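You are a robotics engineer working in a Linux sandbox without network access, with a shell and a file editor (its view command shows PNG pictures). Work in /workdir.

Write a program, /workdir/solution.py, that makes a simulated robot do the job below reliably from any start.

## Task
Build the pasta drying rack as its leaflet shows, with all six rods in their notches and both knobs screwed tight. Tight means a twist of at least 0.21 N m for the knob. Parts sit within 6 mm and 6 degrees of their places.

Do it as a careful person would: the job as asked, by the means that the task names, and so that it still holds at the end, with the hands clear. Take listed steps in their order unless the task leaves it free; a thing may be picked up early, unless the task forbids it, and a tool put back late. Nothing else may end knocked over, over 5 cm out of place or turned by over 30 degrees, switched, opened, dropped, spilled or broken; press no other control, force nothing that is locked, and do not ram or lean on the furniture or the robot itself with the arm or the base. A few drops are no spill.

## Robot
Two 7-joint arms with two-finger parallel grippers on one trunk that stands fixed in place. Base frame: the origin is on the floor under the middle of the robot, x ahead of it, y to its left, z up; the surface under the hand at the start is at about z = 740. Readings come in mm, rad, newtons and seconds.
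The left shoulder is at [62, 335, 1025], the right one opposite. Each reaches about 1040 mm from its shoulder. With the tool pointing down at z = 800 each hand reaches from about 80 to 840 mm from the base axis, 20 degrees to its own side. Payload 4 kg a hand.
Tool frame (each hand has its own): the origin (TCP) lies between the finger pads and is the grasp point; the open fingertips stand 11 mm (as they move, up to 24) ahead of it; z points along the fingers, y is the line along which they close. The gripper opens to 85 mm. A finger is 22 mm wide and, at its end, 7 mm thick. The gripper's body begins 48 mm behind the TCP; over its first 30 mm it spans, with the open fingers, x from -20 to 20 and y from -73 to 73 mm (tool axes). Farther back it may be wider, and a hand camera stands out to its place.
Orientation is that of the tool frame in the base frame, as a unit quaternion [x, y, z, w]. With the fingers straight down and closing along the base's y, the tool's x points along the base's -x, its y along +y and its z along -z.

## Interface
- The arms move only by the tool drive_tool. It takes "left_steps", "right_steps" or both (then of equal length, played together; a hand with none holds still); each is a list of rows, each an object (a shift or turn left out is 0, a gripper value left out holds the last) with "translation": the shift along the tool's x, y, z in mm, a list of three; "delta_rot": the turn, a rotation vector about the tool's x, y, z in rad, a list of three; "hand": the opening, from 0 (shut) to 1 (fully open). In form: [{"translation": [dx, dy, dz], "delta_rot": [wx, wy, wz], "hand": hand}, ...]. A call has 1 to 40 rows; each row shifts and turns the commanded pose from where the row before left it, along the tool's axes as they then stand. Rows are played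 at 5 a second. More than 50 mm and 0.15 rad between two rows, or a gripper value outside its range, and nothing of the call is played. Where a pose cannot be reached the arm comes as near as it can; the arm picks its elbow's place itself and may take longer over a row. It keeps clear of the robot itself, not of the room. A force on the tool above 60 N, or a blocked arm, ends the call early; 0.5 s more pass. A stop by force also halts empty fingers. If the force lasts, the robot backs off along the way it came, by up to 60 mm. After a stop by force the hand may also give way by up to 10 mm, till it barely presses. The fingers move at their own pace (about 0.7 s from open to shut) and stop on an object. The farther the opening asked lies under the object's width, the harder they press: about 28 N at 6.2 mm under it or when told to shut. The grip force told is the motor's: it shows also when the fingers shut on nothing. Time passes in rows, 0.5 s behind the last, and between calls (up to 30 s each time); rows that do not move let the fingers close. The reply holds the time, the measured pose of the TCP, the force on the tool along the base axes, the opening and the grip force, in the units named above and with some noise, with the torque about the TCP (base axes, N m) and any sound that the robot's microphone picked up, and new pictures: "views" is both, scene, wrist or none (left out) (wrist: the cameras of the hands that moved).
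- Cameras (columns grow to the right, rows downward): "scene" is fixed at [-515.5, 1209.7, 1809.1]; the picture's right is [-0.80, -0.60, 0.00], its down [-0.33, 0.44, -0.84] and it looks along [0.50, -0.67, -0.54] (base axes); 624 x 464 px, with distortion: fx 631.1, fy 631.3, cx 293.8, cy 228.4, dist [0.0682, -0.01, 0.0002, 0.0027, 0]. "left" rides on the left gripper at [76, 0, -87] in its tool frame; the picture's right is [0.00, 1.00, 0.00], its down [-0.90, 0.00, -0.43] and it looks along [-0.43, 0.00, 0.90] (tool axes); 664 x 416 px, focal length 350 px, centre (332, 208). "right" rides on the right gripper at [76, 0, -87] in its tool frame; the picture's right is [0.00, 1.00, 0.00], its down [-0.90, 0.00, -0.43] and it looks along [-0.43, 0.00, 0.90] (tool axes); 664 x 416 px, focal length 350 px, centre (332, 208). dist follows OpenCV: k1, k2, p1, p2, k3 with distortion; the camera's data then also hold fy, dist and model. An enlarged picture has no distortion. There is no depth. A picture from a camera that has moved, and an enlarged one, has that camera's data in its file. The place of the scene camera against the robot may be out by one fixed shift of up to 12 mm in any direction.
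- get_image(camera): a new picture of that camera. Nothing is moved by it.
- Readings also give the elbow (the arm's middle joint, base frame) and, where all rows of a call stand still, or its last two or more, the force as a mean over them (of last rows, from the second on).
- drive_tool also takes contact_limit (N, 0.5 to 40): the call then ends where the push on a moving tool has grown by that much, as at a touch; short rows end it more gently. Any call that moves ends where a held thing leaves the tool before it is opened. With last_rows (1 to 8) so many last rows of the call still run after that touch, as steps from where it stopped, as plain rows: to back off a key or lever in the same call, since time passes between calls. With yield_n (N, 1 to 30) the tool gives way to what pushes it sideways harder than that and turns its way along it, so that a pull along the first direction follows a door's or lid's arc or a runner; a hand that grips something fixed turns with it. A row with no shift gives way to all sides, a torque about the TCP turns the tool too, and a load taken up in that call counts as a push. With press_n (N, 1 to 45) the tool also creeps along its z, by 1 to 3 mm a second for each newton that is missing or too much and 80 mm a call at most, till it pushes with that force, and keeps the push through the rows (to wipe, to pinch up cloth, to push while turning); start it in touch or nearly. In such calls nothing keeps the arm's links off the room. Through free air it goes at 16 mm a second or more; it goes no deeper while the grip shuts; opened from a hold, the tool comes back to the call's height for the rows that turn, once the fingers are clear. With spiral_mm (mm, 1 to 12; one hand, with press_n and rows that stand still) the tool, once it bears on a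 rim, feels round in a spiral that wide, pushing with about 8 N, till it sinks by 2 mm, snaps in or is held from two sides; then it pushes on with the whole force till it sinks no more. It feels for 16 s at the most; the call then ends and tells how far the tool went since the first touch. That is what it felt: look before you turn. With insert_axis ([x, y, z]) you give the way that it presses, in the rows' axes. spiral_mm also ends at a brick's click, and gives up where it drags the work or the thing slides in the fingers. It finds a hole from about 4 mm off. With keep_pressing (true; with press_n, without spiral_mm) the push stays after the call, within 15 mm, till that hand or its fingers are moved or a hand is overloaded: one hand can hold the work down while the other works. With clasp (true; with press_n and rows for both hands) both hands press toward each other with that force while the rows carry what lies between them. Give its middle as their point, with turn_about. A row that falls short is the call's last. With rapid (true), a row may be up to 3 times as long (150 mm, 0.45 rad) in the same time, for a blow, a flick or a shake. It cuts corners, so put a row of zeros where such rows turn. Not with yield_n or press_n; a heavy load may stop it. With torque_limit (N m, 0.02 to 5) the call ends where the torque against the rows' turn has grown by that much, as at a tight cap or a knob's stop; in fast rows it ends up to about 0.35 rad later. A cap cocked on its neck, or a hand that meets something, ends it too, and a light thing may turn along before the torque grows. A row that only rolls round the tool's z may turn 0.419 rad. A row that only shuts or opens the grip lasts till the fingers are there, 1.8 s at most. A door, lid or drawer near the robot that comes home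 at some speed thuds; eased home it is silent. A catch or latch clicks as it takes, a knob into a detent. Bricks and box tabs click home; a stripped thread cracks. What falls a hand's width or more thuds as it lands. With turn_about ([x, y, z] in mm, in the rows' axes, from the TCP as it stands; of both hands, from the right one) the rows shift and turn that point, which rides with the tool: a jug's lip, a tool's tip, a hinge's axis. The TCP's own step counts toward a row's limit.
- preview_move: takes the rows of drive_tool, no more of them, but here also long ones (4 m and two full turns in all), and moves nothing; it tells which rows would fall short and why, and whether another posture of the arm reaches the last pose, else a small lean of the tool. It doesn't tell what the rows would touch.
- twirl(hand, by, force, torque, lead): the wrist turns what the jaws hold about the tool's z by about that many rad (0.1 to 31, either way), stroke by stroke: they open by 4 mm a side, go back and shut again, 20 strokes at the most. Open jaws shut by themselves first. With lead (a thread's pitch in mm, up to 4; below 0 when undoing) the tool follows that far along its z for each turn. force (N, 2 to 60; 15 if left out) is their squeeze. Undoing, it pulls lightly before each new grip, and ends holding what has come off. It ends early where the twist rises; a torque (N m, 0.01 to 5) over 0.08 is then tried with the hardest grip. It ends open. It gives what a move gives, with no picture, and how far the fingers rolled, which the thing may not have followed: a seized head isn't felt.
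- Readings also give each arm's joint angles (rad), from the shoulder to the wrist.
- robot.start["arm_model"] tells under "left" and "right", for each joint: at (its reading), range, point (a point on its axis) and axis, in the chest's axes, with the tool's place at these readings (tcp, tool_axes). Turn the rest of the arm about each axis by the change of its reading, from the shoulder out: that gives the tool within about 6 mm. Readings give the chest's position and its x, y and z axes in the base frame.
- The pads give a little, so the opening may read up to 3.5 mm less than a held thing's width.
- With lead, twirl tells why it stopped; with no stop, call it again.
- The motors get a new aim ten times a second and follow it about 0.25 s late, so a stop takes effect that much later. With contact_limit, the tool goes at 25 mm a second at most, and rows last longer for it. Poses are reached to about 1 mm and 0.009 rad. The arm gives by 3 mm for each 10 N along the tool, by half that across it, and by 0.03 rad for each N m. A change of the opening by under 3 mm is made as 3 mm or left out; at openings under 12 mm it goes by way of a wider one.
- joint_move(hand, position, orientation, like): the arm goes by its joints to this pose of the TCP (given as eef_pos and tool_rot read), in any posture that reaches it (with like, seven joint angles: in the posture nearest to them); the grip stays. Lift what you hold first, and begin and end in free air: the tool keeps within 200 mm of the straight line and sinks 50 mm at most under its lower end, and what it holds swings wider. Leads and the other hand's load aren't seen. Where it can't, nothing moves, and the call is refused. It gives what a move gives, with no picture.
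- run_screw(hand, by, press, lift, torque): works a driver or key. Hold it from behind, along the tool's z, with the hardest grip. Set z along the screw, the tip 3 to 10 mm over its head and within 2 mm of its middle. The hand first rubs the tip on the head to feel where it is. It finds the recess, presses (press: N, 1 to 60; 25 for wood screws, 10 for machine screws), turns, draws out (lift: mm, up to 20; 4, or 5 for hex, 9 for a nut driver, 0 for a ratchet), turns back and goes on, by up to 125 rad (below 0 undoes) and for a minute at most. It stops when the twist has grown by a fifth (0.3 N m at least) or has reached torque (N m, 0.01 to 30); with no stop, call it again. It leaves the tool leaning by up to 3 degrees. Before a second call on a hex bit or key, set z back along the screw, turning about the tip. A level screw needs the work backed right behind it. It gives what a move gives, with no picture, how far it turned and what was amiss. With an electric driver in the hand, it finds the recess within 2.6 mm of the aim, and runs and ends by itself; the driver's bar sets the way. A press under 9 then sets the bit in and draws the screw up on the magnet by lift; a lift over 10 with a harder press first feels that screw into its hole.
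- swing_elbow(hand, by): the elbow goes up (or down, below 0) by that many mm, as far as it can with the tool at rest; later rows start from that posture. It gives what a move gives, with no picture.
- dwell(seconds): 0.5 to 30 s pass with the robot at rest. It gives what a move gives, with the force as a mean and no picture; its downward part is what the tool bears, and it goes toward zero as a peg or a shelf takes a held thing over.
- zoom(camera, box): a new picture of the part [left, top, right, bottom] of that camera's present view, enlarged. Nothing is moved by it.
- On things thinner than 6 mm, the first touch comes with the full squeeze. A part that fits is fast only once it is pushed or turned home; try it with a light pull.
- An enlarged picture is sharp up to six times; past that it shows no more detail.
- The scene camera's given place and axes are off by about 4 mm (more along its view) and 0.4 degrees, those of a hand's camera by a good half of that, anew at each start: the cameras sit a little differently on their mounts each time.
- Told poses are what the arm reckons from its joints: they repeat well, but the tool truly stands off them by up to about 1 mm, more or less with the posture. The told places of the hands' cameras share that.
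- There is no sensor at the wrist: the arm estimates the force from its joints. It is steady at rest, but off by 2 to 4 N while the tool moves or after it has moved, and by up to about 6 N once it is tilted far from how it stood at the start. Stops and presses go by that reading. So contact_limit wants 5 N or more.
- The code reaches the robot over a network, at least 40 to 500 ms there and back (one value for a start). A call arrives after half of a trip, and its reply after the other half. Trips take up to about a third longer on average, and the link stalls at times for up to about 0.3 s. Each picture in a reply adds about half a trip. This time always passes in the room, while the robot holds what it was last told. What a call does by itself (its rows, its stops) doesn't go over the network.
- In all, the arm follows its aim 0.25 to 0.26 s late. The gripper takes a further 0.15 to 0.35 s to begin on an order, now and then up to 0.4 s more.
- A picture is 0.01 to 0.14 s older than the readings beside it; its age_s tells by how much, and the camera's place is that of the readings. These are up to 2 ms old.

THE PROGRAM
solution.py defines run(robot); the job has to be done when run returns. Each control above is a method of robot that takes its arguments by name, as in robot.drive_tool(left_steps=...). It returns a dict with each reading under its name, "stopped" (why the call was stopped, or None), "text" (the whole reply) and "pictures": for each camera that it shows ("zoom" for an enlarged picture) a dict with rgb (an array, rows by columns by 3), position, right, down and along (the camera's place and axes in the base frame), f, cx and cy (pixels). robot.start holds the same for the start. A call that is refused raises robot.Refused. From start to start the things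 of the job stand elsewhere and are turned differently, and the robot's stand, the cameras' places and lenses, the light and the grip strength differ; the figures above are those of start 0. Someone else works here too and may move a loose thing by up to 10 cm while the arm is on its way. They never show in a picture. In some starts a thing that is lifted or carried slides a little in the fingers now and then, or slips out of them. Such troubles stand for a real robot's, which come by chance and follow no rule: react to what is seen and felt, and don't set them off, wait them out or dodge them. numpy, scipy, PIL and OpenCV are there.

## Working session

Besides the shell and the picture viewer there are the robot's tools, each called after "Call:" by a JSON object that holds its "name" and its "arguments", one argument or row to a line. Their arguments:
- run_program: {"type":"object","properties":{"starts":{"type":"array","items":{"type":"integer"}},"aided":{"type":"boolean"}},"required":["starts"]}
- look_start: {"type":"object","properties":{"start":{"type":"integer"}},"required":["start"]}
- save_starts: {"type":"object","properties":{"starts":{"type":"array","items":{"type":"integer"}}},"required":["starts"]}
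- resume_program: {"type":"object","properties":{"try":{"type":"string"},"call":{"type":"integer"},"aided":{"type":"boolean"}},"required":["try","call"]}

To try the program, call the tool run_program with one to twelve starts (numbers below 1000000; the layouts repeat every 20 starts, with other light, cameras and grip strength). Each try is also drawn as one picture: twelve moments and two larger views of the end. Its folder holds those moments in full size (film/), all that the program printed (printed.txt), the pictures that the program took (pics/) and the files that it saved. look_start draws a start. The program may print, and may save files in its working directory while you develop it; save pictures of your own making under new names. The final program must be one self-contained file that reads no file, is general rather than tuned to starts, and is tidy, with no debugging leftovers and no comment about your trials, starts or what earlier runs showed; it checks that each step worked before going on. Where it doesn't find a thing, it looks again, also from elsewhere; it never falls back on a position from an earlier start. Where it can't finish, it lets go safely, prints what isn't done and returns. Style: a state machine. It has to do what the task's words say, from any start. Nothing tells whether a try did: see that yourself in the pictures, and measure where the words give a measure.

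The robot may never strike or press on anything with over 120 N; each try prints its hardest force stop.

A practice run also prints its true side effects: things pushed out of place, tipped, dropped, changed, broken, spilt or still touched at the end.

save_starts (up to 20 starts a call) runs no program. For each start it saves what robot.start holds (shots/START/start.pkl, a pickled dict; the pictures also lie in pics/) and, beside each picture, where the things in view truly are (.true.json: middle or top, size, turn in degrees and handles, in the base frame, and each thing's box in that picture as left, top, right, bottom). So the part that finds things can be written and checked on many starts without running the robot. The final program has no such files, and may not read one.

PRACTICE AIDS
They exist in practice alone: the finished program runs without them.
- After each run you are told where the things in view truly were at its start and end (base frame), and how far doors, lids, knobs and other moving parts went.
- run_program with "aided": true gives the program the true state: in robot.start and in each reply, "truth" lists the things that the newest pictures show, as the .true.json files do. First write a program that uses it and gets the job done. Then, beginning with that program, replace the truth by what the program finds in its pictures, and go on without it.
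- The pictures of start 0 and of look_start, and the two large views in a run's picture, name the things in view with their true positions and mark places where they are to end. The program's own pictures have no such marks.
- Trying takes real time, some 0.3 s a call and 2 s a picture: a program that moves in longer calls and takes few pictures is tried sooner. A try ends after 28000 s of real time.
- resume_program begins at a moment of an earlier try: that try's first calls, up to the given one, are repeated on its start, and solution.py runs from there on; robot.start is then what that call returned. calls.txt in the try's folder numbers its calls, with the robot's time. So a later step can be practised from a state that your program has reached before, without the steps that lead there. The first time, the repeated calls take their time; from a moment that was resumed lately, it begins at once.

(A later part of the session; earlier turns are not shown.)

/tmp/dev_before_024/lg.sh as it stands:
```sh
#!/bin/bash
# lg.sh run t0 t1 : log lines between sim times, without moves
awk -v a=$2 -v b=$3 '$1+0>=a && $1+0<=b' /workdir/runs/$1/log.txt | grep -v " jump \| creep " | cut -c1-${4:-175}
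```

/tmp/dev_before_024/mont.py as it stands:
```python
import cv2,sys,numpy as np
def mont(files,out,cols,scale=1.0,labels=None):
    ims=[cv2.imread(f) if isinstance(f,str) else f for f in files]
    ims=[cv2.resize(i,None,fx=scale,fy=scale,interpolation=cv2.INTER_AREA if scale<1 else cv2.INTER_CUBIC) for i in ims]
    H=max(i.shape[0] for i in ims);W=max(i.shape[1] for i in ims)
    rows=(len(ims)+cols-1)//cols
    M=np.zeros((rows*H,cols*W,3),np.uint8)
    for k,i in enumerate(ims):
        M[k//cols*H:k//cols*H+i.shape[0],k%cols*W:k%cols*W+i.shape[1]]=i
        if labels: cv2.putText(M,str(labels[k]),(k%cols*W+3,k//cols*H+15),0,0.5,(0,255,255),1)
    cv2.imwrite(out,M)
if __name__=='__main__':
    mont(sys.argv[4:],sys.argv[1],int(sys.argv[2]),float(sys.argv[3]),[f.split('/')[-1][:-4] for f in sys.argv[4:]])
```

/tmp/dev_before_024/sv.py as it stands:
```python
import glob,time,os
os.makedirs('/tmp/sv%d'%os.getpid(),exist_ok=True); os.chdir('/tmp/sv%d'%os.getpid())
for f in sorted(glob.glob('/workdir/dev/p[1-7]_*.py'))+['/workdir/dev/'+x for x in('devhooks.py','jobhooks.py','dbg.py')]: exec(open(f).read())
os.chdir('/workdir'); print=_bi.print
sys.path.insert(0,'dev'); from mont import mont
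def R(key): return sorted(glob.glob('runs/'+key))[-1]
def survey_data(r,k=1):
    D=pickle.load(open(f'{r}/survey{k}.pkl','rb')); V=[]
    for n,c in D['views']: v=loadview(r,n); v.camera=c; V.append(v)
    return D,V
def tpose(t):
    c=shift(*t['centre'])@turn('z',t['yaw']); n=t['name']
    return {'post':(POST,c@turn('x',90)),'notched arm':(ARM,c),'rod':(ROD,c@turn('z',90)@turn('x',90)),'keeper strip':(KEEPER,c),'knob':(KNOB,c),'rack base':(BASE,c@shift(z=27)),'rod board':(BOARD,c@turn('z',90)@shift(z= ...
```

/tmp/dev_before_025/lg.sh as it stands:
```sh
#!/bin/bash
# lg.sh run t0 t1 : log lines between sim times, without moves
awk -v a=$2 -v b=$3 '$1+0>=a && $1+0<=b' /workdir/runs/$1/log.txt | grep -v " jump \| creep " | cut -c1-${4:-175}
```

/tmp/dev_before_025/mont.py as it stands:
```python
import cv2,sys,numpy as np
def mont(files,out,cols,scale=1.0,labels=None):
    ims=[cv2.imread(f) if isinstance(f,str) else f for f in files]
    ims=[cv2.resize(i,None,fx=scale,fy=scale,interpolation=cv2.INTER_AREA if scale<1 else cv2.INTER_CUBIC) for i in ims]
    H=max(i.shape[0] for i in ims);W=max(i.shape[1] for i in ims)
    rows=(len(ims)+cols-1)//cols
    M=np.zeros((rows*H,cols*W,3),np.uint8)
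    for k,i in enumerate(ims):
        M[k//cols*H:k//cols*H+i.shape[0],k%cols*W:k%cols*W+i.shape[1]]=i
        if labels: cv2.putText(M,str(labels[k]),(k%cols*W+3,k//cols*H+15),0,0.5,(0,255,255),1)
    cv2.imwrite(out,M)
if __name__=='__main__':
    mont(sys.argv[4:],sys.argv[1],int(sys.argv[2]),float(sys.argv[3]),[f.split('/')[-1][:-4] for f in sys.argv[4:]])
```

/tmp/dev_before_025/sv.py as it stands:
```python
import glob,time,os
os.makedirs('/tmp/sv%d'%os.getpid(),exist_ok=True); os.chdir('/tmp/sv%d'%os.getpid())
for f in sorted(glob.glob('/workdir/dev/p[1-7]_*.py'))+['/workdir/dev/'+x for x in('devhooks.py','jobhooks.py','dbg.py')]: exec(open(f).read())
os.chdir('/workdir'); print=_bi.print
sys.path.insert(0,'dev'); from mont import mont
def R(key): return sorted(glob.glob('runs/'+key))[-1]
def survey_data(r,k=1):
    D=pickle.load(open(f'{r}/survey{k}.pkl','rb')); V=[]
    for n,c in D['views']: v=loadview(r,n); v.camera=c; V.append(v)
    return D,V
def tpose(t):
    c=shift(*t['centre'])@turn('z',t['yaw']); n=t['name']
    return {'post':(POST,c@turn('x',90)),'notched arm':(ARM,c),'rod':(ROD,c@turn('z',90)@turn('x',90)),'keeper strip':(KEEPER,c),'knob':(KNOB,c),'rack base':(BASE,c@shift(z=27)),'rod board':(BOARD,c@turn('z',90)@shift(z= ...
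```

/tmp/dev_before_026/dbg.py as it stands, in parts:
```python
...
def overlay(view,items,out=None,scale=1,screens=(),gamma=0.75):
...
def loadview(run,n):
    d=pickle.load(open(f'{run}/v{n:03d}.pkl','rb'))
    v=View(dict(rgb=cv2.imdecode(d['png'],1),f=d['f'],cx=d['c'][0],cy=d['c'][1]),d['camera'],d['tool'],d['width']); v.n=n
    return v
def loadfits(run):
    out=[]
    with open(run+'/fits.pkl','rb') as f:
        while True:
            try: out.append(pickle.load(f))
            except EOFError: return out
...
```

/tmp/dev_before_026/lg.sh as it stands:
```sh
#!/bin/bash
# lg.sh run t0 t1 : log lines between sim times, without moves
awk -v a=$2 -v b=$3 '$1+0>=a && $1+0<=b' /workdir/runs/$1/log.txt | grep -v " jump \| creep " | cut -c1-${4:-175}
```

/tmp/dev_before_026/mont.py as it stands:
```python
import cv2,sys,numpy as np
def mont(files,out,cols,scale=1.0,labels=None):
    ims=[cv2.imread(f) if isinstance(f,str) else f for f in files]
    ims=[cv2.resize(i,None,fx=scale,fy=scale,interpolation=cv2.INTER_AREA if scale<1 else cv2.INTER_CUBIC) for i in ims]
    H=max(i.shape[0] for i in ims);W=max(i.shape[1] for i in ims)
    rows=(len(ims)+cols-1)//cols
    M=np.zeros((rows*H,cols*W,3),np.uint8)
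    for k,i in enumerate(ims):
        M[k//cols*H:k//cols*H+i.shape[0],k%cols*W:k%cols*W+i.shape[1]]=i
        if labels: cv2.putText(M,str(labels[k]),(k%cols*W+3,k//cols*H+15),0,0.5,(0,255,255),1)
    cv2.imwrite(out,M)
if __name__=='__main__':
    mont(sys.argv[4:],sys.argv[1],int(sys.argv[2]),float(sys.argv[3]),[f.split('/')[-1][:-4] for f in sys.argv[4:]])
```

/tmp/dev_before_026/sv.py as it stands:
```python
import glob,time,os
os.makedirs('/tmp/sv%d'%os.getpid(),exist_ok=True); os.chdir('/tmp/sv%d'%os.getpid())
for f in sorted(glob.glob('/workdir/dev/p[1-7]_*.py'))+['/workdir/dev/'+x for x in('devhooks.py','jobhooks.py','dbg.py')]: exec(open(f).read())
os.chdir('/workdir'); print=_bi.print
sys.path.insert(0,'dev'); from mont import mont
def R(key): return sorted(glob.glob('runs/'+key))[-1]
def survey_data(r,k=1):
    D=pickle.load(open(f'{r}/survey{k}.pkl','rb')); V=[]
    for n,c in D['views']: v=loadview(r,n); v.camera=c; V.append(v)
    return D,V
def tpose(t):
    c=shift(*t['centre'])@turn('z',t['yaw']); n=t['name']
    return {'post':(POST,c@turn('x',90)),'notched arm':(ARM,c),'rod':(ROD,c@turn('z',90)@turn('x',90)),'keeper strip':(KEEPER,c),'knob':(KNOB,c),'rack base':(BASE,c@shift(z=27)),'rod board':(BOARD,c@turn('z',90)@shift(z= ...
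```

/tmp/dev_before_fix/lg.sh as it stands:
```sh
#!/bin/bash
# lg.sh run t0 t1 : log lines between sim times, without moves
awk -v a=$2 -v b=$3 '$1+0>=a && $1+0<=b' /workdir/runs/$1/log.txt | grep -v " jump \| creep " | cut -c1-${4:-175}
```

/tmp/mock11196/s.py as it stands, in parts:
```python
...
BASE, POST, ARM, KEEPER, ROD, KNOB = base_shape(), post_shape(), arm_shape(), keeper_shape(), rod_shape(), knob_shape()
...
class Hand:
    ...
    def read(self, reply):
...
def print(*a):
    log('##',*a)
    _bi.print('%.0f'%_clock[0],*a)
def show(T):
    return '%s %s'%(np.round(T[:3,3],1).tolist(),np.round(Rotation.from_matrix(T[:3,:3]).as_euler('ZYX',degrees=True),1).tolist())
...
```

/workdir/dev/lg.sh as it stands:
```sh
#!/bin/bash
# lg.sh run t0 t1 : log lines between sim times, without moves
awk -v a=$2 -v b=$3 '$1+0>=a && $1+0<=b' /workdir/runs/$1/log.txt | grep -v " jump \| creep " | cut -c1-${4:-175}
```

```bash
cd /workdir; dev/lg.sh 026_start143 925 1215 210 | head -150
```

```text
 926.9   descended [[-0.05, 0.14, 0.03], [-0.06, 0.18, 0.12]] dt 6.1
 928.6   guarded right left [0.4 0.5 2.8] F [-1.1 -2.3  2.6]
 929.8    fit keeper* [115] [0.1, 0.5, 16.6] [-90.0, -0.1, -179.4] d [0.05 0.17 -0.16 0.13 -0.00 -0.05] sup 0.94 len 234
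 929.8    fit keeper* [115] [-0.3, 0.5, 17.0] [-90.1, -0.1, -179.0] d [0.05 0.52 -0.56 0.60 -0.01 -0.04] sup 0.97 len 235
 929.8    fit keeper* [115] [-0.3, 0.5, 17.0] [-90.1, -0.1, -178.9] d [0.05 0.55 -0.58 0.62 -0.01 -0.03] sup 0.97 len 235
 933.5 STATE check call 655
 937.3 ## misfit check keeper strip [0.8 0.3] [449.   27.8 965.7]
 937.3    best keeper [116, 117] [448.3, 28.0, 964.7] [95.9, 0.6, 0.5] d [0.21 0.70 -0.98 0.22 0.30 0.02] sup 0.96 len 875
 937.3    best keeper [116, 117] [448.3, 28.0, 964.7] [95.9, 0.2, 0.4] d [0.03 0.01 -0.04 -0.01 0.21 0.01] sup 0.96 len 841
 937.3    fit arm [116, 117] [449.0, 27.7, 950.0] [96.0, -0.6, 0.1] d [0.32 0.00 0.66 -0.10 -0.04 -0.12] sup 0.94 len 471
 937.3    fit post [116, 117] [449.2, 27.1, 870.7] [96.1, 0.1, -0.1] d [-0.45 -0.11 -0.05 0.03 -0.02 -0.11] sup 0.76 len 107
 937.3 ## misfit check keeper strip [1.4 0.4] [448.3  28.  964.7]
 937.3 STATE choose call 660
 937.3 STATE approach call 660 keeper strip left tilt 1/0 [544.9, -166.4, 764.5] [-1.0, 1.6, 0.0] -> [424.3, 256.3, 966.1] [95.9, 0.0, 0.1]
 951.3    best keeper [118, 119] [545.6, -166.9, 763.2] [-0.9, 2.2, 0.2] d [0.70 -0.50 -1.33 0.18 0.66 0.12] sup 0.98 len 949
 951.3    best keeper [118, 119] [545.7, -166.8, 763.0] [-0.9, 0.9, 0.2] d [0.10 0.06 -0.15 0.01 0.90 0.00] sup 0.98 len 946
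 951.3 STATE pick call 669
 956.6   descended [[-0.22, -0.44, 0.34]] dt 3.2
 958.5   guarded left left [ 0.6  0.5 -0.1] F [ 0.4 -0.6  2. ]
 965.0    fit keeper* [120] [0.5, -0.7, 21.9] [-89.8, 0.2, -179.7] d [0.74 -0.18 -0.08 0.04 0.03 0.09] sup 0.92 len 249
 965.0    fit keeper* [120] [0.3, -0.7, 22.3] [-89.8, 0.2, -179.8] d [0.74 0.06 -0.45 -0.02 0.02 0.10] sup 0.93 len 249
 965.0    fit keeper* [120] [0.2, -0.7, 22.3] [-89.8, 0.2, -179.8] d [0.74 0.11 -0.52 -0.04 0.02 0.09] sup 0.93 len 249
 965.0 STATE align call 680
 973.7    STOP left stopped (left hand): the held thing left the tool; the commanded pose is now the measured one
 973.7 ## ALIGN: the keeper strip slipped out of the left hand
 973.7 STATE recover call 683
 976.0 STATE survey call 685
1044.5    best base [121, 122, 123, 124, 125, 126, 127, 128, 129] [436.4, 142.4, 794.5] [96.1, 0.5, -0.1] d [0.86 1.00 0.55 -0.12 0.50 0.13] sup 0.58 len 9027
1044.5    best base [121, 122, 123, 124, 125, 126, 127, 128, 129] [436.5, 142.4, 794.4] [96.1, 0.5, -0.1] d [1.02 -0.10 0.44 -0.12 0.48 0.06] sup 0.58 len 9052
1044.5    best base [121, 122, 123, 124, 125, 126, 127, 128, 129] [305.4, 109.9, 788.7] [90.0, 0.0, 0.2] d [1.87 0.58 -5.34 0.24 0.03 0.02] sup 0.20 len 8040
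1044.5    best base [121, 122, 123, 124, 125, 126, 127, 128, 129] [664.8, 626.5, 798.1] [89.5, 0.4, 0.2] d [-2.08 8.91 4.07 0.20 0.36 2.49] sup 0.24 len 4511
1044.5    best base [121, 122, 123, 124, 125, 126, 127, 128, 129] [358.1, -374.9, 789.7] [-1.1, 0.0, -0.3] d [-7.89 3.10 -4.34 -0.25 0.01 -1.07] sup 0.24 len 3818
1044.5    best keeper [121, 122, 123, 124, 125, 126, 127, 128, 129] [448.5, 27.8, 965.4] [95.6, 0.6, 0.0] d [-0.23 0.09 0.40 0.05 0.65 -0.48] sup 0.85 len 2982
1044.5    best keeper [121, 122, 123, 124, 125, 126, 127, 128, 129] [448.5, 27.8, 965.4] [95.6, 0.5, 0.0] d [0.01 0.00 0.00 -0.00 0.54 -0.00] sup 0.85 len 2982
1044.5    best keeper [121, 122, 123, 124, 125, 126, 127, 128, 129] [425.1, 256.3, 954.6] [-84.1, -0.0, 0.0] d [0.47 0.74 -10.37 0.02 -0.01 -0.20] sup 0.60 len 2121
1044.5    best keeper [121, 122, 123, 124, 125, 126, 127, 128, 129] [425.0, 256.4, 954.6] [-84.1, -0.9, -0.1] d [-0.05 -0.12 -0.08 -0.12 -0.90 0.07] sup 0.55 len 1450
1044.5 FOUND 39s 11 built; 2 trays; base [436.4, 142.4, 794.0] [96.1, 0.0, 0.0]
1044.5       knob [518.5, 600.0, 761.5] [0.0, 0.0, 0.0] 
1044.5       knob [283.1, 340.9, 760.0] [0.0, 0.0, 0.0] 
1044.5       keeper strip [234.8, -162.7, 751.4] [-0.8, 27.6, 1.0] 
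1044.5    best board [121, 122, 123, 124, 125, 126, 127, 128, 129] [419.7, 455.4, 748.0] [-0.1, 0.1, -0.4] d [-4.30 -0.60 -1.99 -0.36 0.14 -0.06] sup 0.65 len 10570
1044.5    best board [121, 122, 123, 124, 125, 126, 127, 128, 129] [412.1, -164.0, 750.1] [-1.1, -0.5, -0.1] d [1.24 -1.27 0.12 -0.12 -0.46 0.43] sup 0.58 len 9442
1044.5 STATE choose call 722
1097.8    best keeper [130, 131, 132] [235.2, -153.2, 753.1] [-1.0, 19.4, -0.0] d [-0.57 -1.52 1.46 -0.97 -8.27 -0.09] sup 0.44 len 2256
1097.8    best keeper [130, 131, 132] [235.8, -150.9, 753.8] [-1.0, 0.2, -0.1] d [0.54 2.31 0.73 -0.06 0.22 -0.01] sup 0.41 len 1827
1097.8 ## CHOOSE: no keeper strip is in sight that can be gripped and brought to its place
1097.8 STATE recover call 734
1101.4 STATE survey call 736
1159.9    best base [133, 134, 135, 136, 137, 138, 139, 140, 141] [436.8, 141.9, 795.5] [96.0, 0.2, 0.0] d [-0.53 -0.30 1.51 0.02 0.24 -0.07] sup 0.63 len 8318
1159.9    best base [133, 134, 135, 136, 137, 138, 139, 140, 141] [436.8, 141.8, 795.6] [96.0, 0.2, 0.0] d [-4.61 -0.25 1.59 0.04 0.23 -0.00] sup 0.63 len 8068
1159.9    best base [133, 134, 135, 136, 137, 138, 139, 140, 141] [307.5, 188.1, 794.0] [90.0, -0.2, -0.2] d [6.08 0.54 -0.02 -0.25 -0.17 -0.01] sup 0.23 len 5295
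1159.9    best base [133, 134, 135, 136, 137, 138, 139, 140, 141] [664.4, 620.9, 800.6] [89.5, 0.4, 0.5] d [-5.74 11.05 6.59 0.44 0.41 2.50] sup 0.22 len 4569
1159.9    best base [133, 134, 135, 136, 137, 138, 139, 140, 141] [369.7, -375.7, 790.0] [-0.9, -0.1, -0.0] d [1.71 4.28 -4.02 -0.03 -0.08 -0.94] sup 0.28 len 4766
1159.9    best keeper [133, 134, 135, 136, 137, 138, 139, 140, 141] [448.2, 27.6, 966.1] [95.6, 1.0, -0.0] d [0.18 0.55 1.12 -0.04 0.96 -0.37] sup 0.82 len 2795
1159.9    best keeper [133, 134, 135, 136, 137, 138, 139, 140, 141] [448.2, 27.6, 966.1] [95.6, 0.8, -0.0] d [0.02 0.00 0.01 -0.01 0.77 0.01] sup 0.83 len 2795
1159.9    best keeper [133, 134, 135, 136, 137, 138, 139, 140, 141] [425.1, 255.7, 954.5] [-84.1, -1.3, -0.1] d [0.58 0.22 -10.49 -0.08 -1.34 -0.13] sup 0.54 len 1450
1159.9    best keeper [133, 134, 135, 136, 137, 138, 139, 140, 141] [425.0, 255.7, 954.6] [-84.1, -1.0, -0.1] d [-0.02 -0.05 0.10 -0.02 -1.01 -0.01] sup 0.54 len 1483
1159.9 FOUND 39s 11 built; 2 trays; base [436.8, 141.9, 794.0] [96.0, 0.0, 0.0]
1159.9       knob [518.5, 600.0, 761.5] [0.0, 0.0, 0.0] 
1159.9       knob [283.1, 340.9, 760.0] [0.0, 0.0, 0.0] 
1159.9       keeper strip [242.1, -159.6, 770.2] [-1.0, -11.7, 0.5] 
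1159.9    best board [133, 134, 135, 136, 137, 138, 139, 140, 141] [419.5, 454.8, 748.1] [-0.1, -0.5, -0.6] d [1.54 0.77 -1.93 -0.58 -0.53 -0.13] sup 0.61 len 10172
1159.9    best board [133, 134, 135, 136, 137, 138, 139, 140, 141] [411.1, -162.2, 754.7] [-1.0, 0.1, 0.3] d [-0.91 1.81 4.72 0.26 0.07 -1.01] sup 0.53 len 10498
1159.9 STATE choose call 768
1159.9 STATE approach call 768 keeper strip left tilt 11/0 [242.1, -159.6, 770.2] [-1.0, -11.7, 0.5] -> [424.8, 256.2, 965.0] [96.0, 0.0, 0.0]
1205.5    best keeper [142, 143] [249.3, -173.6, 771.3] [-0.9, -4.5, 0.2] d [7.51 -2.91 -0.34 -0.24 7.22 0.04] sup 0.51 len 1091
1205.5    best keeper [142, 143] [249.4, -173.0, 770.8] [-0.9, -2.2, 0.2] d [0.04 0.66 -0.50 0.00 -2.23 -0.01] sup 0.50 len 1086
1205.5 ## APPROACH: the keeper strip is not where it was
1205.5 STATE recover call 777
1208.5 STATE survey call 779
```

```bash
cd /workdir; export OMP_NUM_THREADS=1; cat dev/dbg.py; cat dev/jobhooks.py; ls runs/026_start144 | head -20; ls runs/026_start144/pics | tail -5
```

```text
import pickle,sys,glob,json
def overlay(view,items,out=None,scale=1,screens=(),gamma=0.75):
    im=cv2.resize(view.rgb[:,:,::-1],None,fx=scale,fy=scale,interpolation=cv2.INTER_CUBIC)
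    im=(255*(im/255.)**gamma).astype(np.uint8)
    for k,(shape,pose) in enumerate(items):
        l,_,_=edge_points(shape,apply(inv(pose),view.camera[:3,3]),max(1.0,5*np.median(view.project(pose[None,:3,3])[1])/view.focal/scale))
        P=apply(pose,l); P=P[view.sees(P,list(items)+list(screens))]
        for u in view.project(P)[0]*scale-0.5:
            cv2.circle(im,(int(u[0]*16),int(u[1]*16)),8,[(0,255,0),(255,255,0),(255,0,255),(0,255,255)][k%4],-1,cv2.LINE_AA,4)
    if out: cv2.imwrite(out,im)
    return im
def told_camera(p):
    u,_,vt=np.linalg.svd(np.c_[p['right'],p['down'],p['along']]); return frame(u@vt,p['position'])
def show(T):
    return '%s %s'%(np.round(T[:3,3],2).tolist(),np.round(Rotation.from_matrix(T[:3,:3]).as_euler('ZYX',degrees=True),2).tolist())
np.set_printoptions(precision=2,suppress=True,linewidth=200)
def loadview(run,n):
    d=pickle.load(open(f'{run}/v{n:03d}.pkl','rb'))
    v=View(dict(rgb=cv2.imdecode(d['png'],1),f=d['f'],cx=d['c'][0],cy=d['c'][1]),d['camera'],d['tool'],d['width']); v.n=n
    return v
def loadfits(run):
    out=[]
    with open(run+'/fits.pkl','rb') as f:
        while True:
            try: out.append(pickle.load(f))
            except EOFError: return out
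SH={s.name:s for s in list(globals().values()) if isinstance(s,Shape)}
def ortho(view,z,origin,size,res=1.0):
    """picture of plane z; origin pose (x up, y left), size (nx, ny) mm centred"""
    xs=(size[0]/2-(np.arange(int(size[0]/res))+.5)*res); ys=(size[1]/2-(np.arange(int(size[1]/res))+.5)*res)
    P=apply(origin,np.stack(np.broadcast_arrays(xs[:,None],ys[None],0),-1).reshape(-1,3)); P[:,2]=z
    px=view.project(P)[0].reshape(len(xs),len(ys),2)
    im=cv2.remap(view.rgb[:,:,::-1].copy(),(px-0.5).astype(np.float32),None,cv2.INTER_CUBIC)
    return (255*(im/255.)**0.7).astype(np.uint8)


_calls=[0]
class _Spy:
    def __init__(self,robot): self._r=robot; self.truth=list(robot.start.get('truth',[]))
    def __getattr__(self,name):
        f=getattr(self._r,name)
        if name in('start','Refused'): return f
        def g(**k):
            _calls[0]+=1; r=f(**k)
            if r.get('truth'):
                for t in r['truth']:
                    self.truth=[o for o in self.truth if not(o['name']==t['name'] and norm(np.subtract(o['centre'],t['centre']))<8)]+[t]
            return r
        return g
def _state(job):
    for h in getattr(job,'place',job).hands: h.reply=None
    import io
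    class Pk(_pk.Pickler):
        def persistent_id(s,o):
            if o is job.robot: return ('robot',)
            if isinstance(o,Kind): return ('kind',KINDS.index(o))
            if isinstance(o,Grasp) and any(o in k.grasps for k in KINDS): return ('grasp',)+[(i,k.grasps.index(o)) for i,k in enumerate(KINDS) if o in k.grasps][0]
            if isinstance(o,View): return ('none',)
            if isinstance(o,Shape) and o in _SH.values(): return ('shape',[k for k in _SH if _SH[k] is o][0])
            if isinstance(o,type) and o.__name__ in _CL: return ('class',o.__name__)
    b=io.BytesIO(); Pk(b).dump(job); return b.getvalue()
_SH={k:v for k,v in globals().items() if isinstance(v,Shape)}
_CL={c.__name__:c for c in (Shape,Job,Workplace,Finder,Hand,Kinematics,Part,Slot,Tray,Plan,Access,Grasp)}
def _restore(data,robot):
    import io
    class Up(_pk.Unpickler):
        def persistent_load(s,p):
            return {'robot':lambda:robot,'kind':lambda:KINDS[p[1]],'grasp':lambda:KINDS[p[1]].grasps[p[2]],'none':lambda:None,'shape':lambda:_SH[p[1]],'class':lambda:_CL[p[1]]}[p[0]]()
    return Up(io.BytesIO(data)).load()
def _wrap(name):
    f=getattr(Job,name)
    def g(self):
        p=self.plan
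        log('STATE',name,'call',_calls[0],*([p.part.kind.name,p.pick.hand.side,'tilt %d/%d'%tuple(angle((a.pose@a.pose[:0].sum() if 0 else a.pose@a.grasp.tool)[:3,2],-UP) for a in(p.pick,p.put)),show(p.part.pose),'->',show(p.put.pose)] if name=='approach' else []))
        open('s%04d_%s.pkl'%(_calls[0],name),'wb').write(_state(self))
        return f(self)
    setattr(Job,name,g)
for _s in State:
    if hasattr(Job,_s.name.lower()): _wrap(_s.name.lower())
def _truth_trays(T,W):
    out=[Tray(shift(*t['centre'][:2],750)@turn('z',t['yaw']+90),CRADLES if 'rod' in t['name'] else RIM) for t in T if 'board' in t['name']]
    if not any(t.fence is RIM for t in out):
        p=min([p for p in W.loose if p.kind is POSTS],key=lambda p:p.pose[1,3]).pose
        out.append(Tray(shift(*p[:2,3],750)@turn('z',heading(p[:3,2]))@shift(-27,100),RIM))
    if not any(t.fence is CRADLES for t in out):
        p=max([p for p in W.loose if p.kind is KEEPERS],key=lambda p:p.pose[0,3]).pose
        out.append(Tray(shift(*p[:2,3],750)@turn('z',heading(p[:3,0]*np.sign(p[0,0])))@shift(-133.3,0),CRADLES))
    return out
def _truth_survey(self):
    W=self.place; views=self.overview(); T=W.robot.truth; W.loose=[]
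    for t in T:
        c=shift(*t['centre'])@turn('z',t['yaw']); n=t['name']
        if n=='rack base': W.base=shift(*t['centre'][:2],794)@turn('z',t['yaw'])
        elif 'leaflet' in n: W.leaflet=shift(*t['centre'][:2],740)@turn('z',t['yaw'])@shift(0,-96,0)@turn('x',-29)
        elif n=='post': W.loose.append(Part(POSTS,c@turn('x',90)))
        elif n=='notched arm': W.loose.append(Part(ARMS,c))
        elif n=='rod': W.loose.append(Part(RODS,c@turn('z',90)@turn('x',90)))
        elif n=='keeper strip': W.loose.append(Part(KEEPERS,c))
        elif n=='knob': W.loose.append(Part(KNOBS,c if t['tilt']<60 else c@turn('y',90)@turn('z',22.5),sure=False))
    W.trays=_truth_trays(T,W)
    if W.leaflet is None: W.leaflet=shift(790,120,740)@turn('z',-85)@shift(0,-96,0)@turn('x',-29)
    for h in list(self.uncalibrated): self.calibrate(h,[])
def _quiet(f):
    def g(*a,**k):
        v=VERBOSE[0]; VERBOSE[0]=False
        try: return f(*a,**k)
        finally: VERBOSE[0]=v
    return g
_bf=_quiet(best_fit)
def best_fit(views,shape,guesses,deviation,screens):
    f=_bf(views,shape,guesses,deviation,screens)
    if VERBOSE[0]:
        ns=[getattr(v,'n',0) for v in views]; g=min(guesses,key=lambda g:sum(gap(g,f.pose)))
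        log('   best',shape.name,ns,show(f.pose),'d',sh6(untwist(inv(g)@f.pose)),'sup %.2f len %d'%(f.support,f.length))
        _pk.dump((ns,shape.name,g,deviation,f.pose,[(s.name,p) for s,p in screens],f.support,False),_fits); _fits.flush()
    return f
find_bars=_quiet(find_bars)
_fp=Finder.find_parts
def _fp2(self,views):
    W=self.place; t=_tm.process_time()
    _pk.dump(dict(views=[(v.n,v.camera) for v in views],truth=W.robot.truth,state=_state(W)),open('survey%d.pkl'%self.surveys,'wb'))
    _fp(self,views)
    log('FOUND %.0fs'%(_tm.process_time()-t),len(W.built),'built;',len(W.trays),'trays; base',show(W.base))
    for p in W.loose:
        e=[norm(p.pose[:3,3]-t['centre']) for t in W.robot.truth if t['name']==p.kind.name]
        log('     ',p.kind.name,show(p.pose),'err %.0f'%min(e) if e else '')
    if SURVEY_ONLY: raise SystemExit
Finder.find_parts=_fp2
SURVEY_ONLY=False; RESUME=None; PRE=None
def run(robot):
    spy=_Spy(robot)
    if RESUME:
        import base64
        job=_restore(base64.b64decode(RESUME[2]),spy); _calls[0]=RESUME[0]
        r=spy.dwell(seconds=0.5)
        for h in job.place.hands: h.read(r)
        if PRE: PRE(job)
        log('resumed'); job.run(State[RESUME[1].upper()])
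    else:
        try: Job(spy).run()
        except SystemExit: pass
_mf=Workplace.misfit
def _mf2(self,slot,part):
    import sys
    m=_mf(self,slot,part); who=sys._getframe(1).f_code.co_name
    if who!='choose' or m[0]<15:
        T=sorted((t for t in getattr(self.robot,'truth',[]) if t['name']==part.kind.name),key=lambda t:norm(part.pose[:3,3]-t['centre']))
        log('## misfit',who,part.kind.name,np.round(m,1),part.pose[:3,3].round(1),*[(t['centre'],t['yaw'],t['tilt']) for t in T[:1]])
    return m
Workplace.misfit=_mf2
calls.txt
film
film.png
fits.pkl
log.txt
pics
printed.txt
s0000_survey.pkl
s0062_approach.pkl
s0062_choose.pkl
s0072_pick.pkl
s0083_align.pkl
s0096_insert.pkl
s0112_check.pkl
s0117_approach.pkl
s0117_choose.pkl
s0125_pick.pkl
s0136_align.pkl
s0150_insert.pkl
s0188_check.pkl
921_left.png
926_zoom.json
926_zoom.png
935_zoom.json
935_zoom.png
```

```bash
cd /workdir; cat dev/p2_vision.py
```

```text
# ----------------------------------------------------------------------------
# Fitting a shape to the edges in pictures
# ----------------------------------------------------------------------------

class View:
    """One picture of a hand's camera, with the poses of the camera and the tool."""

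    def __init__(self, picture, camera, tool, width, load=None):
        self.rgb = picture["rgb"]
        self.screens = [(finger_shape(width), tool)] + ([(load.kind.shape, tool @ load.pose)] if load else [])
        self.focal, self.centre = picture["f"], np.array([picture["cx"], picture["cy"]])
        self.camera, self.tool, self.width = camera, tool, width
        self.size = np.array(self.rgb.shape[1::-1])
        self.smooth = cv2.GaussianBlur(self.rgb.astype(np.float32), (0, 0), 0.7) + 20

    def tones(self):
        """How warm and how light each pixel is, against the table's wood, which fills much of a wide picture."""
        red, green, blue = cv2.split(np.log(self.smooth - 12))
        free = slice(int(0.6 * self.size[1]))
        return np.dstack([red - blue - np.percentile((red - blue)[free], 80), green - np.median(green[free])])

    def in_tool_frame(self):
        """The same picture for finding what the hand holds."""
        view = copy.copy(self)
        view.camera, view.tool, view.screens = inv(self.tool) @ self.camera, LEVEL, [(self.screens[0][0], LEVEL)]
        return view

    def project(self, points):
        """Pixels and depths of points of the base frame."""
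        local = apply(inv(self.camera), points)
        depth = np.maximum(local[..., 2], 1e-3)
        return self.centre + self.focal * local[..., :2] / depth[..., None], depth

    def sample(self, image, pixels):
        grid = (pixels - 0.5).astype(np.float32).reshape(len(pixels), -1, 2)
        values = cv2.remap(image, grid, None, cv2.INTER_LINEAR, borderMode=cv2.BORDER_REPLICATE)
        return values.reshape(pixels.shape[:-1] + image.shape[2:])

    def sees(self, points, screens=()):
        """Which points lie in the picture, hidden by neither the hand nor the screens (shape, pose)?"""
        pixels, depth = self.project(points)
        seen = (depth > 30) & (pixels > 3).all(-1) & (pixels < self.size - 3).all(-1)
        for shape, pose in [*self.screens, *screens]:
            seen[seen] = ~hidden(shape, pose, self.camera[:3, 3], points[seen])
        return seen


class Traces:
    """Edge strength across each visible piece of edge of a shape, and how the piece moves with the pose."""

    STEP = 0.75
    EDGE_SLOPE = 0.045

    def __init__(self, view, shape, pose, reach, screens=()):
        eye = view.camera[:3, 3]
        pixel = norm(eye - pose[:3, 3]) / view.focal
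        local, direction, length = edge_points(shape, apply(inv(pose), eye), max(4.0, 5 * pixel))
        keep = view.sees(apply(pose, local), [(shape, pose), *screens])
        if shape is ROD:  # Its flanks are shaded, so that from afar it looks thinner than it is.
            local[:, :2] *= 1 - np.clip(pixel - 0.5, 0, 1) / 6
        pixels, depth = view.project(apply(pose, local))
        tangent = view.project(apply(pose, local + direction * length[:, None]))[0] - pixels
        keep &= norm(tangent) * depth / view.focal > 0.3 * length
        self.count = keep.sum()
        if self.count == 0:
            return
        local, pixels, tangent = local[keep], pixels[keep], tangent[keep]
        self.scale = depth[keep] / view.focal
        self.weight = norm(tangent) * self.scale / 4.0
        normal = unit(tangent)[:, ::-1] * (1, -1)
        self.half = int(np.clip(reach / np.median(self.scale) / self.STEP, 5, 110)) + 2
        across = np.arange(-self.half, self.half + 1) * self.STEP
        along = np.linspace(-0.4, 0.4, 5)
        grid = (pixels[:, None, None] + across[None, :, None, None] * normal[:, None, None]
                + along[None, None, :, None] * tangent[:, None, None])
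        profile = view.sample(view.smooth, grid).mean(2)
        slope = gaussian_filter1d(profile, 0.9, axis=1, order=1, mode="nearest") / self.STEP
        self.find_peaks(norm(slope), norm(slope / profile)[:, 1:-1])
        offset = (pixels - view.centre) / view.focal
        self.push = np.c_[normal, -(normal * offset).sum(1)] @ view.camera[:3, :3].T
        own = self.push @ pose[:3, :3]
        self.jacobian = np.c_[own, np.cross(local, own)]

    def find_peaks(self, slope, contrast, keep=5):
        left, mid, right = slope[:, :-2], slope[:, 1:-1], slope[:, 2:]
        peak = (mid > left) & (mid >= right)
        strength = contrast ** 2 / (contrast ** 2 + self.EDGE_SLOPE ** 2) + 0.3 * np.minimum(contrast, 0.3)
        strength = np.where(peak, strength, 0)
        place = np.arange(1 - self.half, self.half) + 0.5 * (left - right) / np.minimum(left - 2 * mid + right, -1e-9)
        best = np.argsort(-strength, 1)[:, :keep + self.half // 12]
        self.strength = np.take_along_axis(strength, best, 1)
        self.place = np.take_along_axis(np.where(peak, place, 0), best, 1) * self.STEP * self.scale[:, None]
        self.strength, self.place = self.strength.astype(np.float32), self.place.astype(np.float32)


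class Evidence:
    """The traces of one shape in several views, taken together."""

    def __init__(self, views, shape, pose, reach, screens=()):
        self.traces = [Traces(view, shape, pose, reach, screens) for view in views]
        found = [trace for trace in self.traces if trace.count]
        self.count = sum(trace.count for trace in found)
        if not found:
            return
        most = max(trace.place.shape[1] for trace in found)
        for name in ("place", "strength"):
            setattr(self, name, np.vstack([np.pad(getattr(t, name), ((0, 0), (0, most - t.place.shape[1])))
                                           for t in found]))
        for name in ("weight", "scale", "jacobian"):
            setattr(self, name, np.concatenate([getattr(trace, name) for trace in found]))

    def match(self, moved, slack):
        """Where the picture's edge is for each piece (mm across it), and how surely."""
        width = np.hypot(slack, 0.6 * self.scale)
        belief = self.strength * np.exp(-0.5 * ((self.place - moved[:, None]) / width[:, None]) ** 2)
        total = belief.sum(1) + 1e-9
        return (belief * self.place).sum(1) / total, total / (total + 0.25), belief.max(1)

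    def search(self, deviation, reach):
        """The best change of the pose, by sampling ever more closely around the best changes so far."""
        motion = (self.jacobian * deviation).astype(np.float32)
        say = self.weight * rarity(self.jacobian, self.weight, deviation)
        power, axes = np.linalg.eigh(motion.T @ (motion * say[:, None]) / say.sum())
        power = np.maximum(power, 1e-6)
        finest = max(0.35, 0.45 * np.median(self.scale))
        widths = np.geomspace(max(finest, 0.3 * np.sqrt(power[-1])), finest, 4)
        chance = np.random.default_rng(0)
        samples = np.vstack([np.zeros(6), chance.normal(size=(1500, 6))])
        for width in widths:
            bins = np.arange(-2 * reach, 2 * reach, width / 2, dtype=np.float32)
            blur = np.hypot(width, 0.4 * self.scale).astype(np.float32)[:, None, None]
            table = (self.strength[:, :, None] * np.exp(-0.5 * ((self.place[:, :, None] - bins) / blur) ** 2)).max(1)
            index = np.clip((motion @ samples.T.astype(np.float32) - bins[0]) * (2 / width) + 0.5, 0, len(bins) - 1)
            score = say @ np.take_along_axis(table, index.astype(int), 1) * (1 - 0.008 * norm(samples) ** 2)
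            best = samples[np.argsort(-score)[:30]]
            steps = chance.normal(size=(25, 30, 6)) * np.minimum(0.6 * width / np.sqrt(power), 0.6) @ axes.T
            samples = np.vstack([best, *(best + steps)])
        return deviation * best[0], finest


def rarity(jacobian, weight, deviation):
    """More say for the few pieces of edge, such as the ends of a bar, that alone fix some direction."""
    motion = jacobian * deviation
    normal = motion.T @ (motion * weight[:, None]) / weight.sum() + 0.02 * np.eye(6)
    lever = (motion @ np.linalg.inv(normal) * motion).sum(1)
    return np.clip(lever / max(np.median(lever), 1e-9), 1, 5)


class Fit:
    """The pose of a shape that agrees best with the views, given a guess and its deviation."""

    def __init__(self, views, shape, guess, deviation, screens=()):
        self.shape, self.pose, self.support, self.length = shape, guess, 0.0, 0.0
        sway = np.cross(np.diag(shape.extent), deviation[3:]).ravel()
        reach = float(np.clip(1.35 * norm(np.r_[deviation[:3], sway]), 2.0, 24.0))
        for stage in range(3):
            evidence = Evidence(views, shape, self.pose, reach if stage == 0 else 2.0, screens)
            if evidence.count < 8:
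                return
            step, slack = evidence.search(deviation, reach) if stage == 0 else (np.zeros(6), 0.6 / stage)
            drift = untwist(inv(guess) @ self.pose)
            for width in np.geomspace(max(slack, 0.25) * 1.3, 0.25, 6):
                target, belief, best = evidence.match(evidence.jacobian @ step, width)
                weight = evidence.weight * belief / (0.5 ** 2 + evidence.scale ** 2)
                self.information = evidence.jacobian.T @ (evidence.jacobian * weight[:, None])
                step = np.linalg.solve(self.information + np.diag(deviation ** -2.0),
                                       evidence.jacobian.T @ (weight * target) - drift / deviation ** 2)
            self.pose = self.pose @ twist(step)
        best = evidence.match(evidence.jacobian @ step, 0.4)[2]
        say = evidence.weight * np.sqrt(rarity(evidence.jacobian, evidence.weight, spread(1.0, 0.6)))
        self.support = min(np.average(np.minimum(best, 1), weights=each) for each in (say, evidence.weight))
        self.length, self.jacobian = 4.0 * evidence.weight.sum(), evidence.jacobian

    def difference(self, pose):
        """How far (mm) the edges in the pictures stand at most from where they would at this other pose."""
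        return np.abs(self.jacobian @ untwist(inv(self.pose) @ pose)).max()

    def merit(self):
        """The support, counting for less where little of the shape is in sight."""
        return self.support * min(self.length / self.shape.extent.max() / 4, 1)

    def gain(self):
        """How much of the pictures the fit explains, for choosing among fits of one shape."""
        return self.length * self.support ** 3
```

```bash
cd /workdir; export OMP_NUM_THREADS=1; cat > dev/t44.py <<'EOF'
exec(open('dev/sv.py').read())
r=R('026*144')
F=loadfits(r)
ims=[]
for n in (101,102,103,104,105,107):
    v=loadview(r,n)
    fs=[f for f in F if f[0]==[n] and f[1]=='rod']
    P=[v.tool@fs[0][4],v.tool@fs[-1][4]]
    im=overlay(v,[(ROD,P[0])],scale=1)
    cv2.imwrite('/tmp/a%d.png'%n,overlay(v,[],scale=1)); ims.append('/tmp/a%d.png'%n)
    print(n,[show(f[4]) for f in fs])
os.system('python3 dev/mont.py /tmp/m.png 2 1 '+' '.join(ims))
EOF
python3 dev/t44.py
```

```text
101 ['[0.31, 0.01, 13.52] [89.99, 0.16, -90.14]']
102 ['[0.31, -0.01, 13.57] [90.02, 0.17, -90.19]', '[0.31, -0.04, 14.36] [90.04, 0.17, -90.82]', '[0.31, -0.04, 15.18] [90.04, 0.17, -90.36]', '[0.31, -0.06, 14.85] [90.05, 0.17, -90.78]']
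103 ['[0.31, -0.02, 13.63] [90.0, 0.17, -90.25]', '[0.31, 0.0, 14.68] [89.93, 0.17, -91.61]', '[0.31, 0.04, 13.94] [89.86, 0.16, -93.46]', '[45.3, -0.06, 16.28] [89.88, 0.16, -92.16]']
104 ['[45.3, -0.04, 16.26] [89.96, 0.17, -92.15]', '[45.32, -0.03, 15.84] [89.97, 0.17, -91.78]', '[45.32, -0.02, 15.62] [89.99, 0.17, -90.71]', '[126.5, -0.07, 18.74] [89.96, 0.17, -92.27]']
105 ['[45.31, -0.01, 16.22] [90.01, 0.17, -92.14]']
107 ['[45.3, -0.18, 16.31] [89.68, 0.16, -92.15]', '[45.15, 0.05, 20.29] [90.0, 0.17, -93.81]', '[45.01, 0.05, 24.1] [89.98, 0.18, -103.59]']
```

View /tmp/m.png

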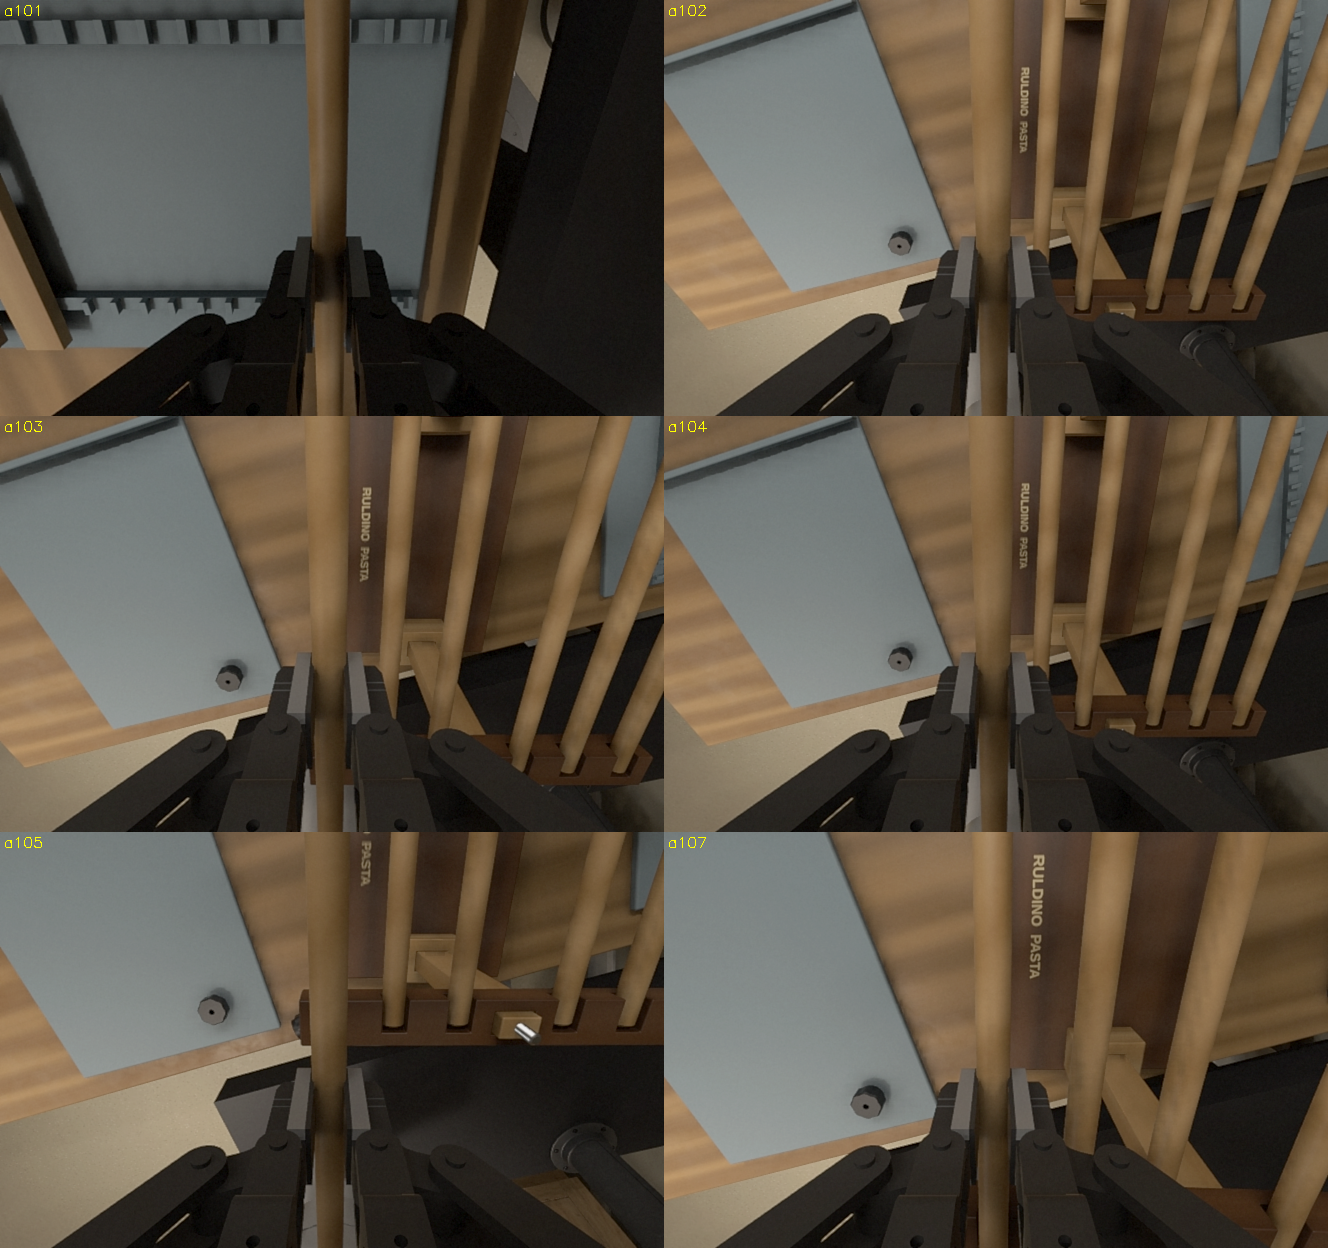

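```bash
cd /workdir; export OMP_NUM_THREADS=1; grep -h -c "" /dev/null; for r in runs/02[1-6]*; do grep -E "best (rod|keeper|arm|post) \[[0-9]+\] \[-?[0-9]{1,3}\.[0-9], -?[0-9]\.[0-9], " $r/log.txt | sed "s|^|${r#runs/} |" ; done | cut -c1-170 | head -100
```

```text
0
021_start66  207.5    best post [19] [-18.1, -0.5, -3.9] [89.9, -0.2, -135.4] d [0.26 1.44 1.40 9.14 0.30 -0.02] sup 0.86 len 198
021_start66  973.5    best post [78] [-27.4, -1.5, -33.3] [90.0, 0.8, -152.7] d [-0.09 -0.12 -2.02 7.33 0.16 0.01] sup 0.90 len 130
025_start115  767.8    best rod [101] [-14.8, 0.1, 14.5] [90.0, -0.3, -92.4] d [0.17 -0.46 -0.00 -2.04 0.02 0.00] sup 0.66 len 151
025_start116  497.5    best arm [47] [-2.0, -0.6, 19.8] [-89.5, -0.4, -179.5] d [0.33 1.88 -4.10 0.45 0.18 -0.59] sup 0.84 len 371
025_start120  792.7    best rod [82] [45.0, -0.3, 14.7] [89.8, 0.4, -90.4] d [0.04 -0.80 0.00 -0.52 0.26 -0.00] sup 0.69 len 154
026_start133  309.8    best post [31] [-21.7, 0.3, -11.7] [89.8, -0.3, -142.3] d [0.14 3.69 6.49 -3.34 0.12 -0.02] sup 0.76 len 152
026_start143  351.5    best arm [37] [0.4, -0.6, 22.2] [90.0, -0.0, -179.7] d [-0.27 -0.10 -6.70 0.13 -0.03 -0.07] sup 0.89 len 370
026_start144  799.9    best rod [102] [0.3, -0.1, 14.9] [90.1, 0.2, -90.8] d [-0.07 -1.33 0.00 -0.63 -0.06 0.00] sup 0.66 len 149
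026_start144  805.8    best rod [103] [45.3, -0.1, 16.3] [89.9, 0.2, -92.2] d [-0.08 -2.57 0.00 -1.97 0.14 0.00] sup 0.67 len 151
026_start144  811.5    best rod [104] [126.5, -0.1, 18.7] [90.0, 0.2, -92.3] d [0.16 0.59 -6.24 -0.11 -0.09 0.00] sup 0.64 len 169
```

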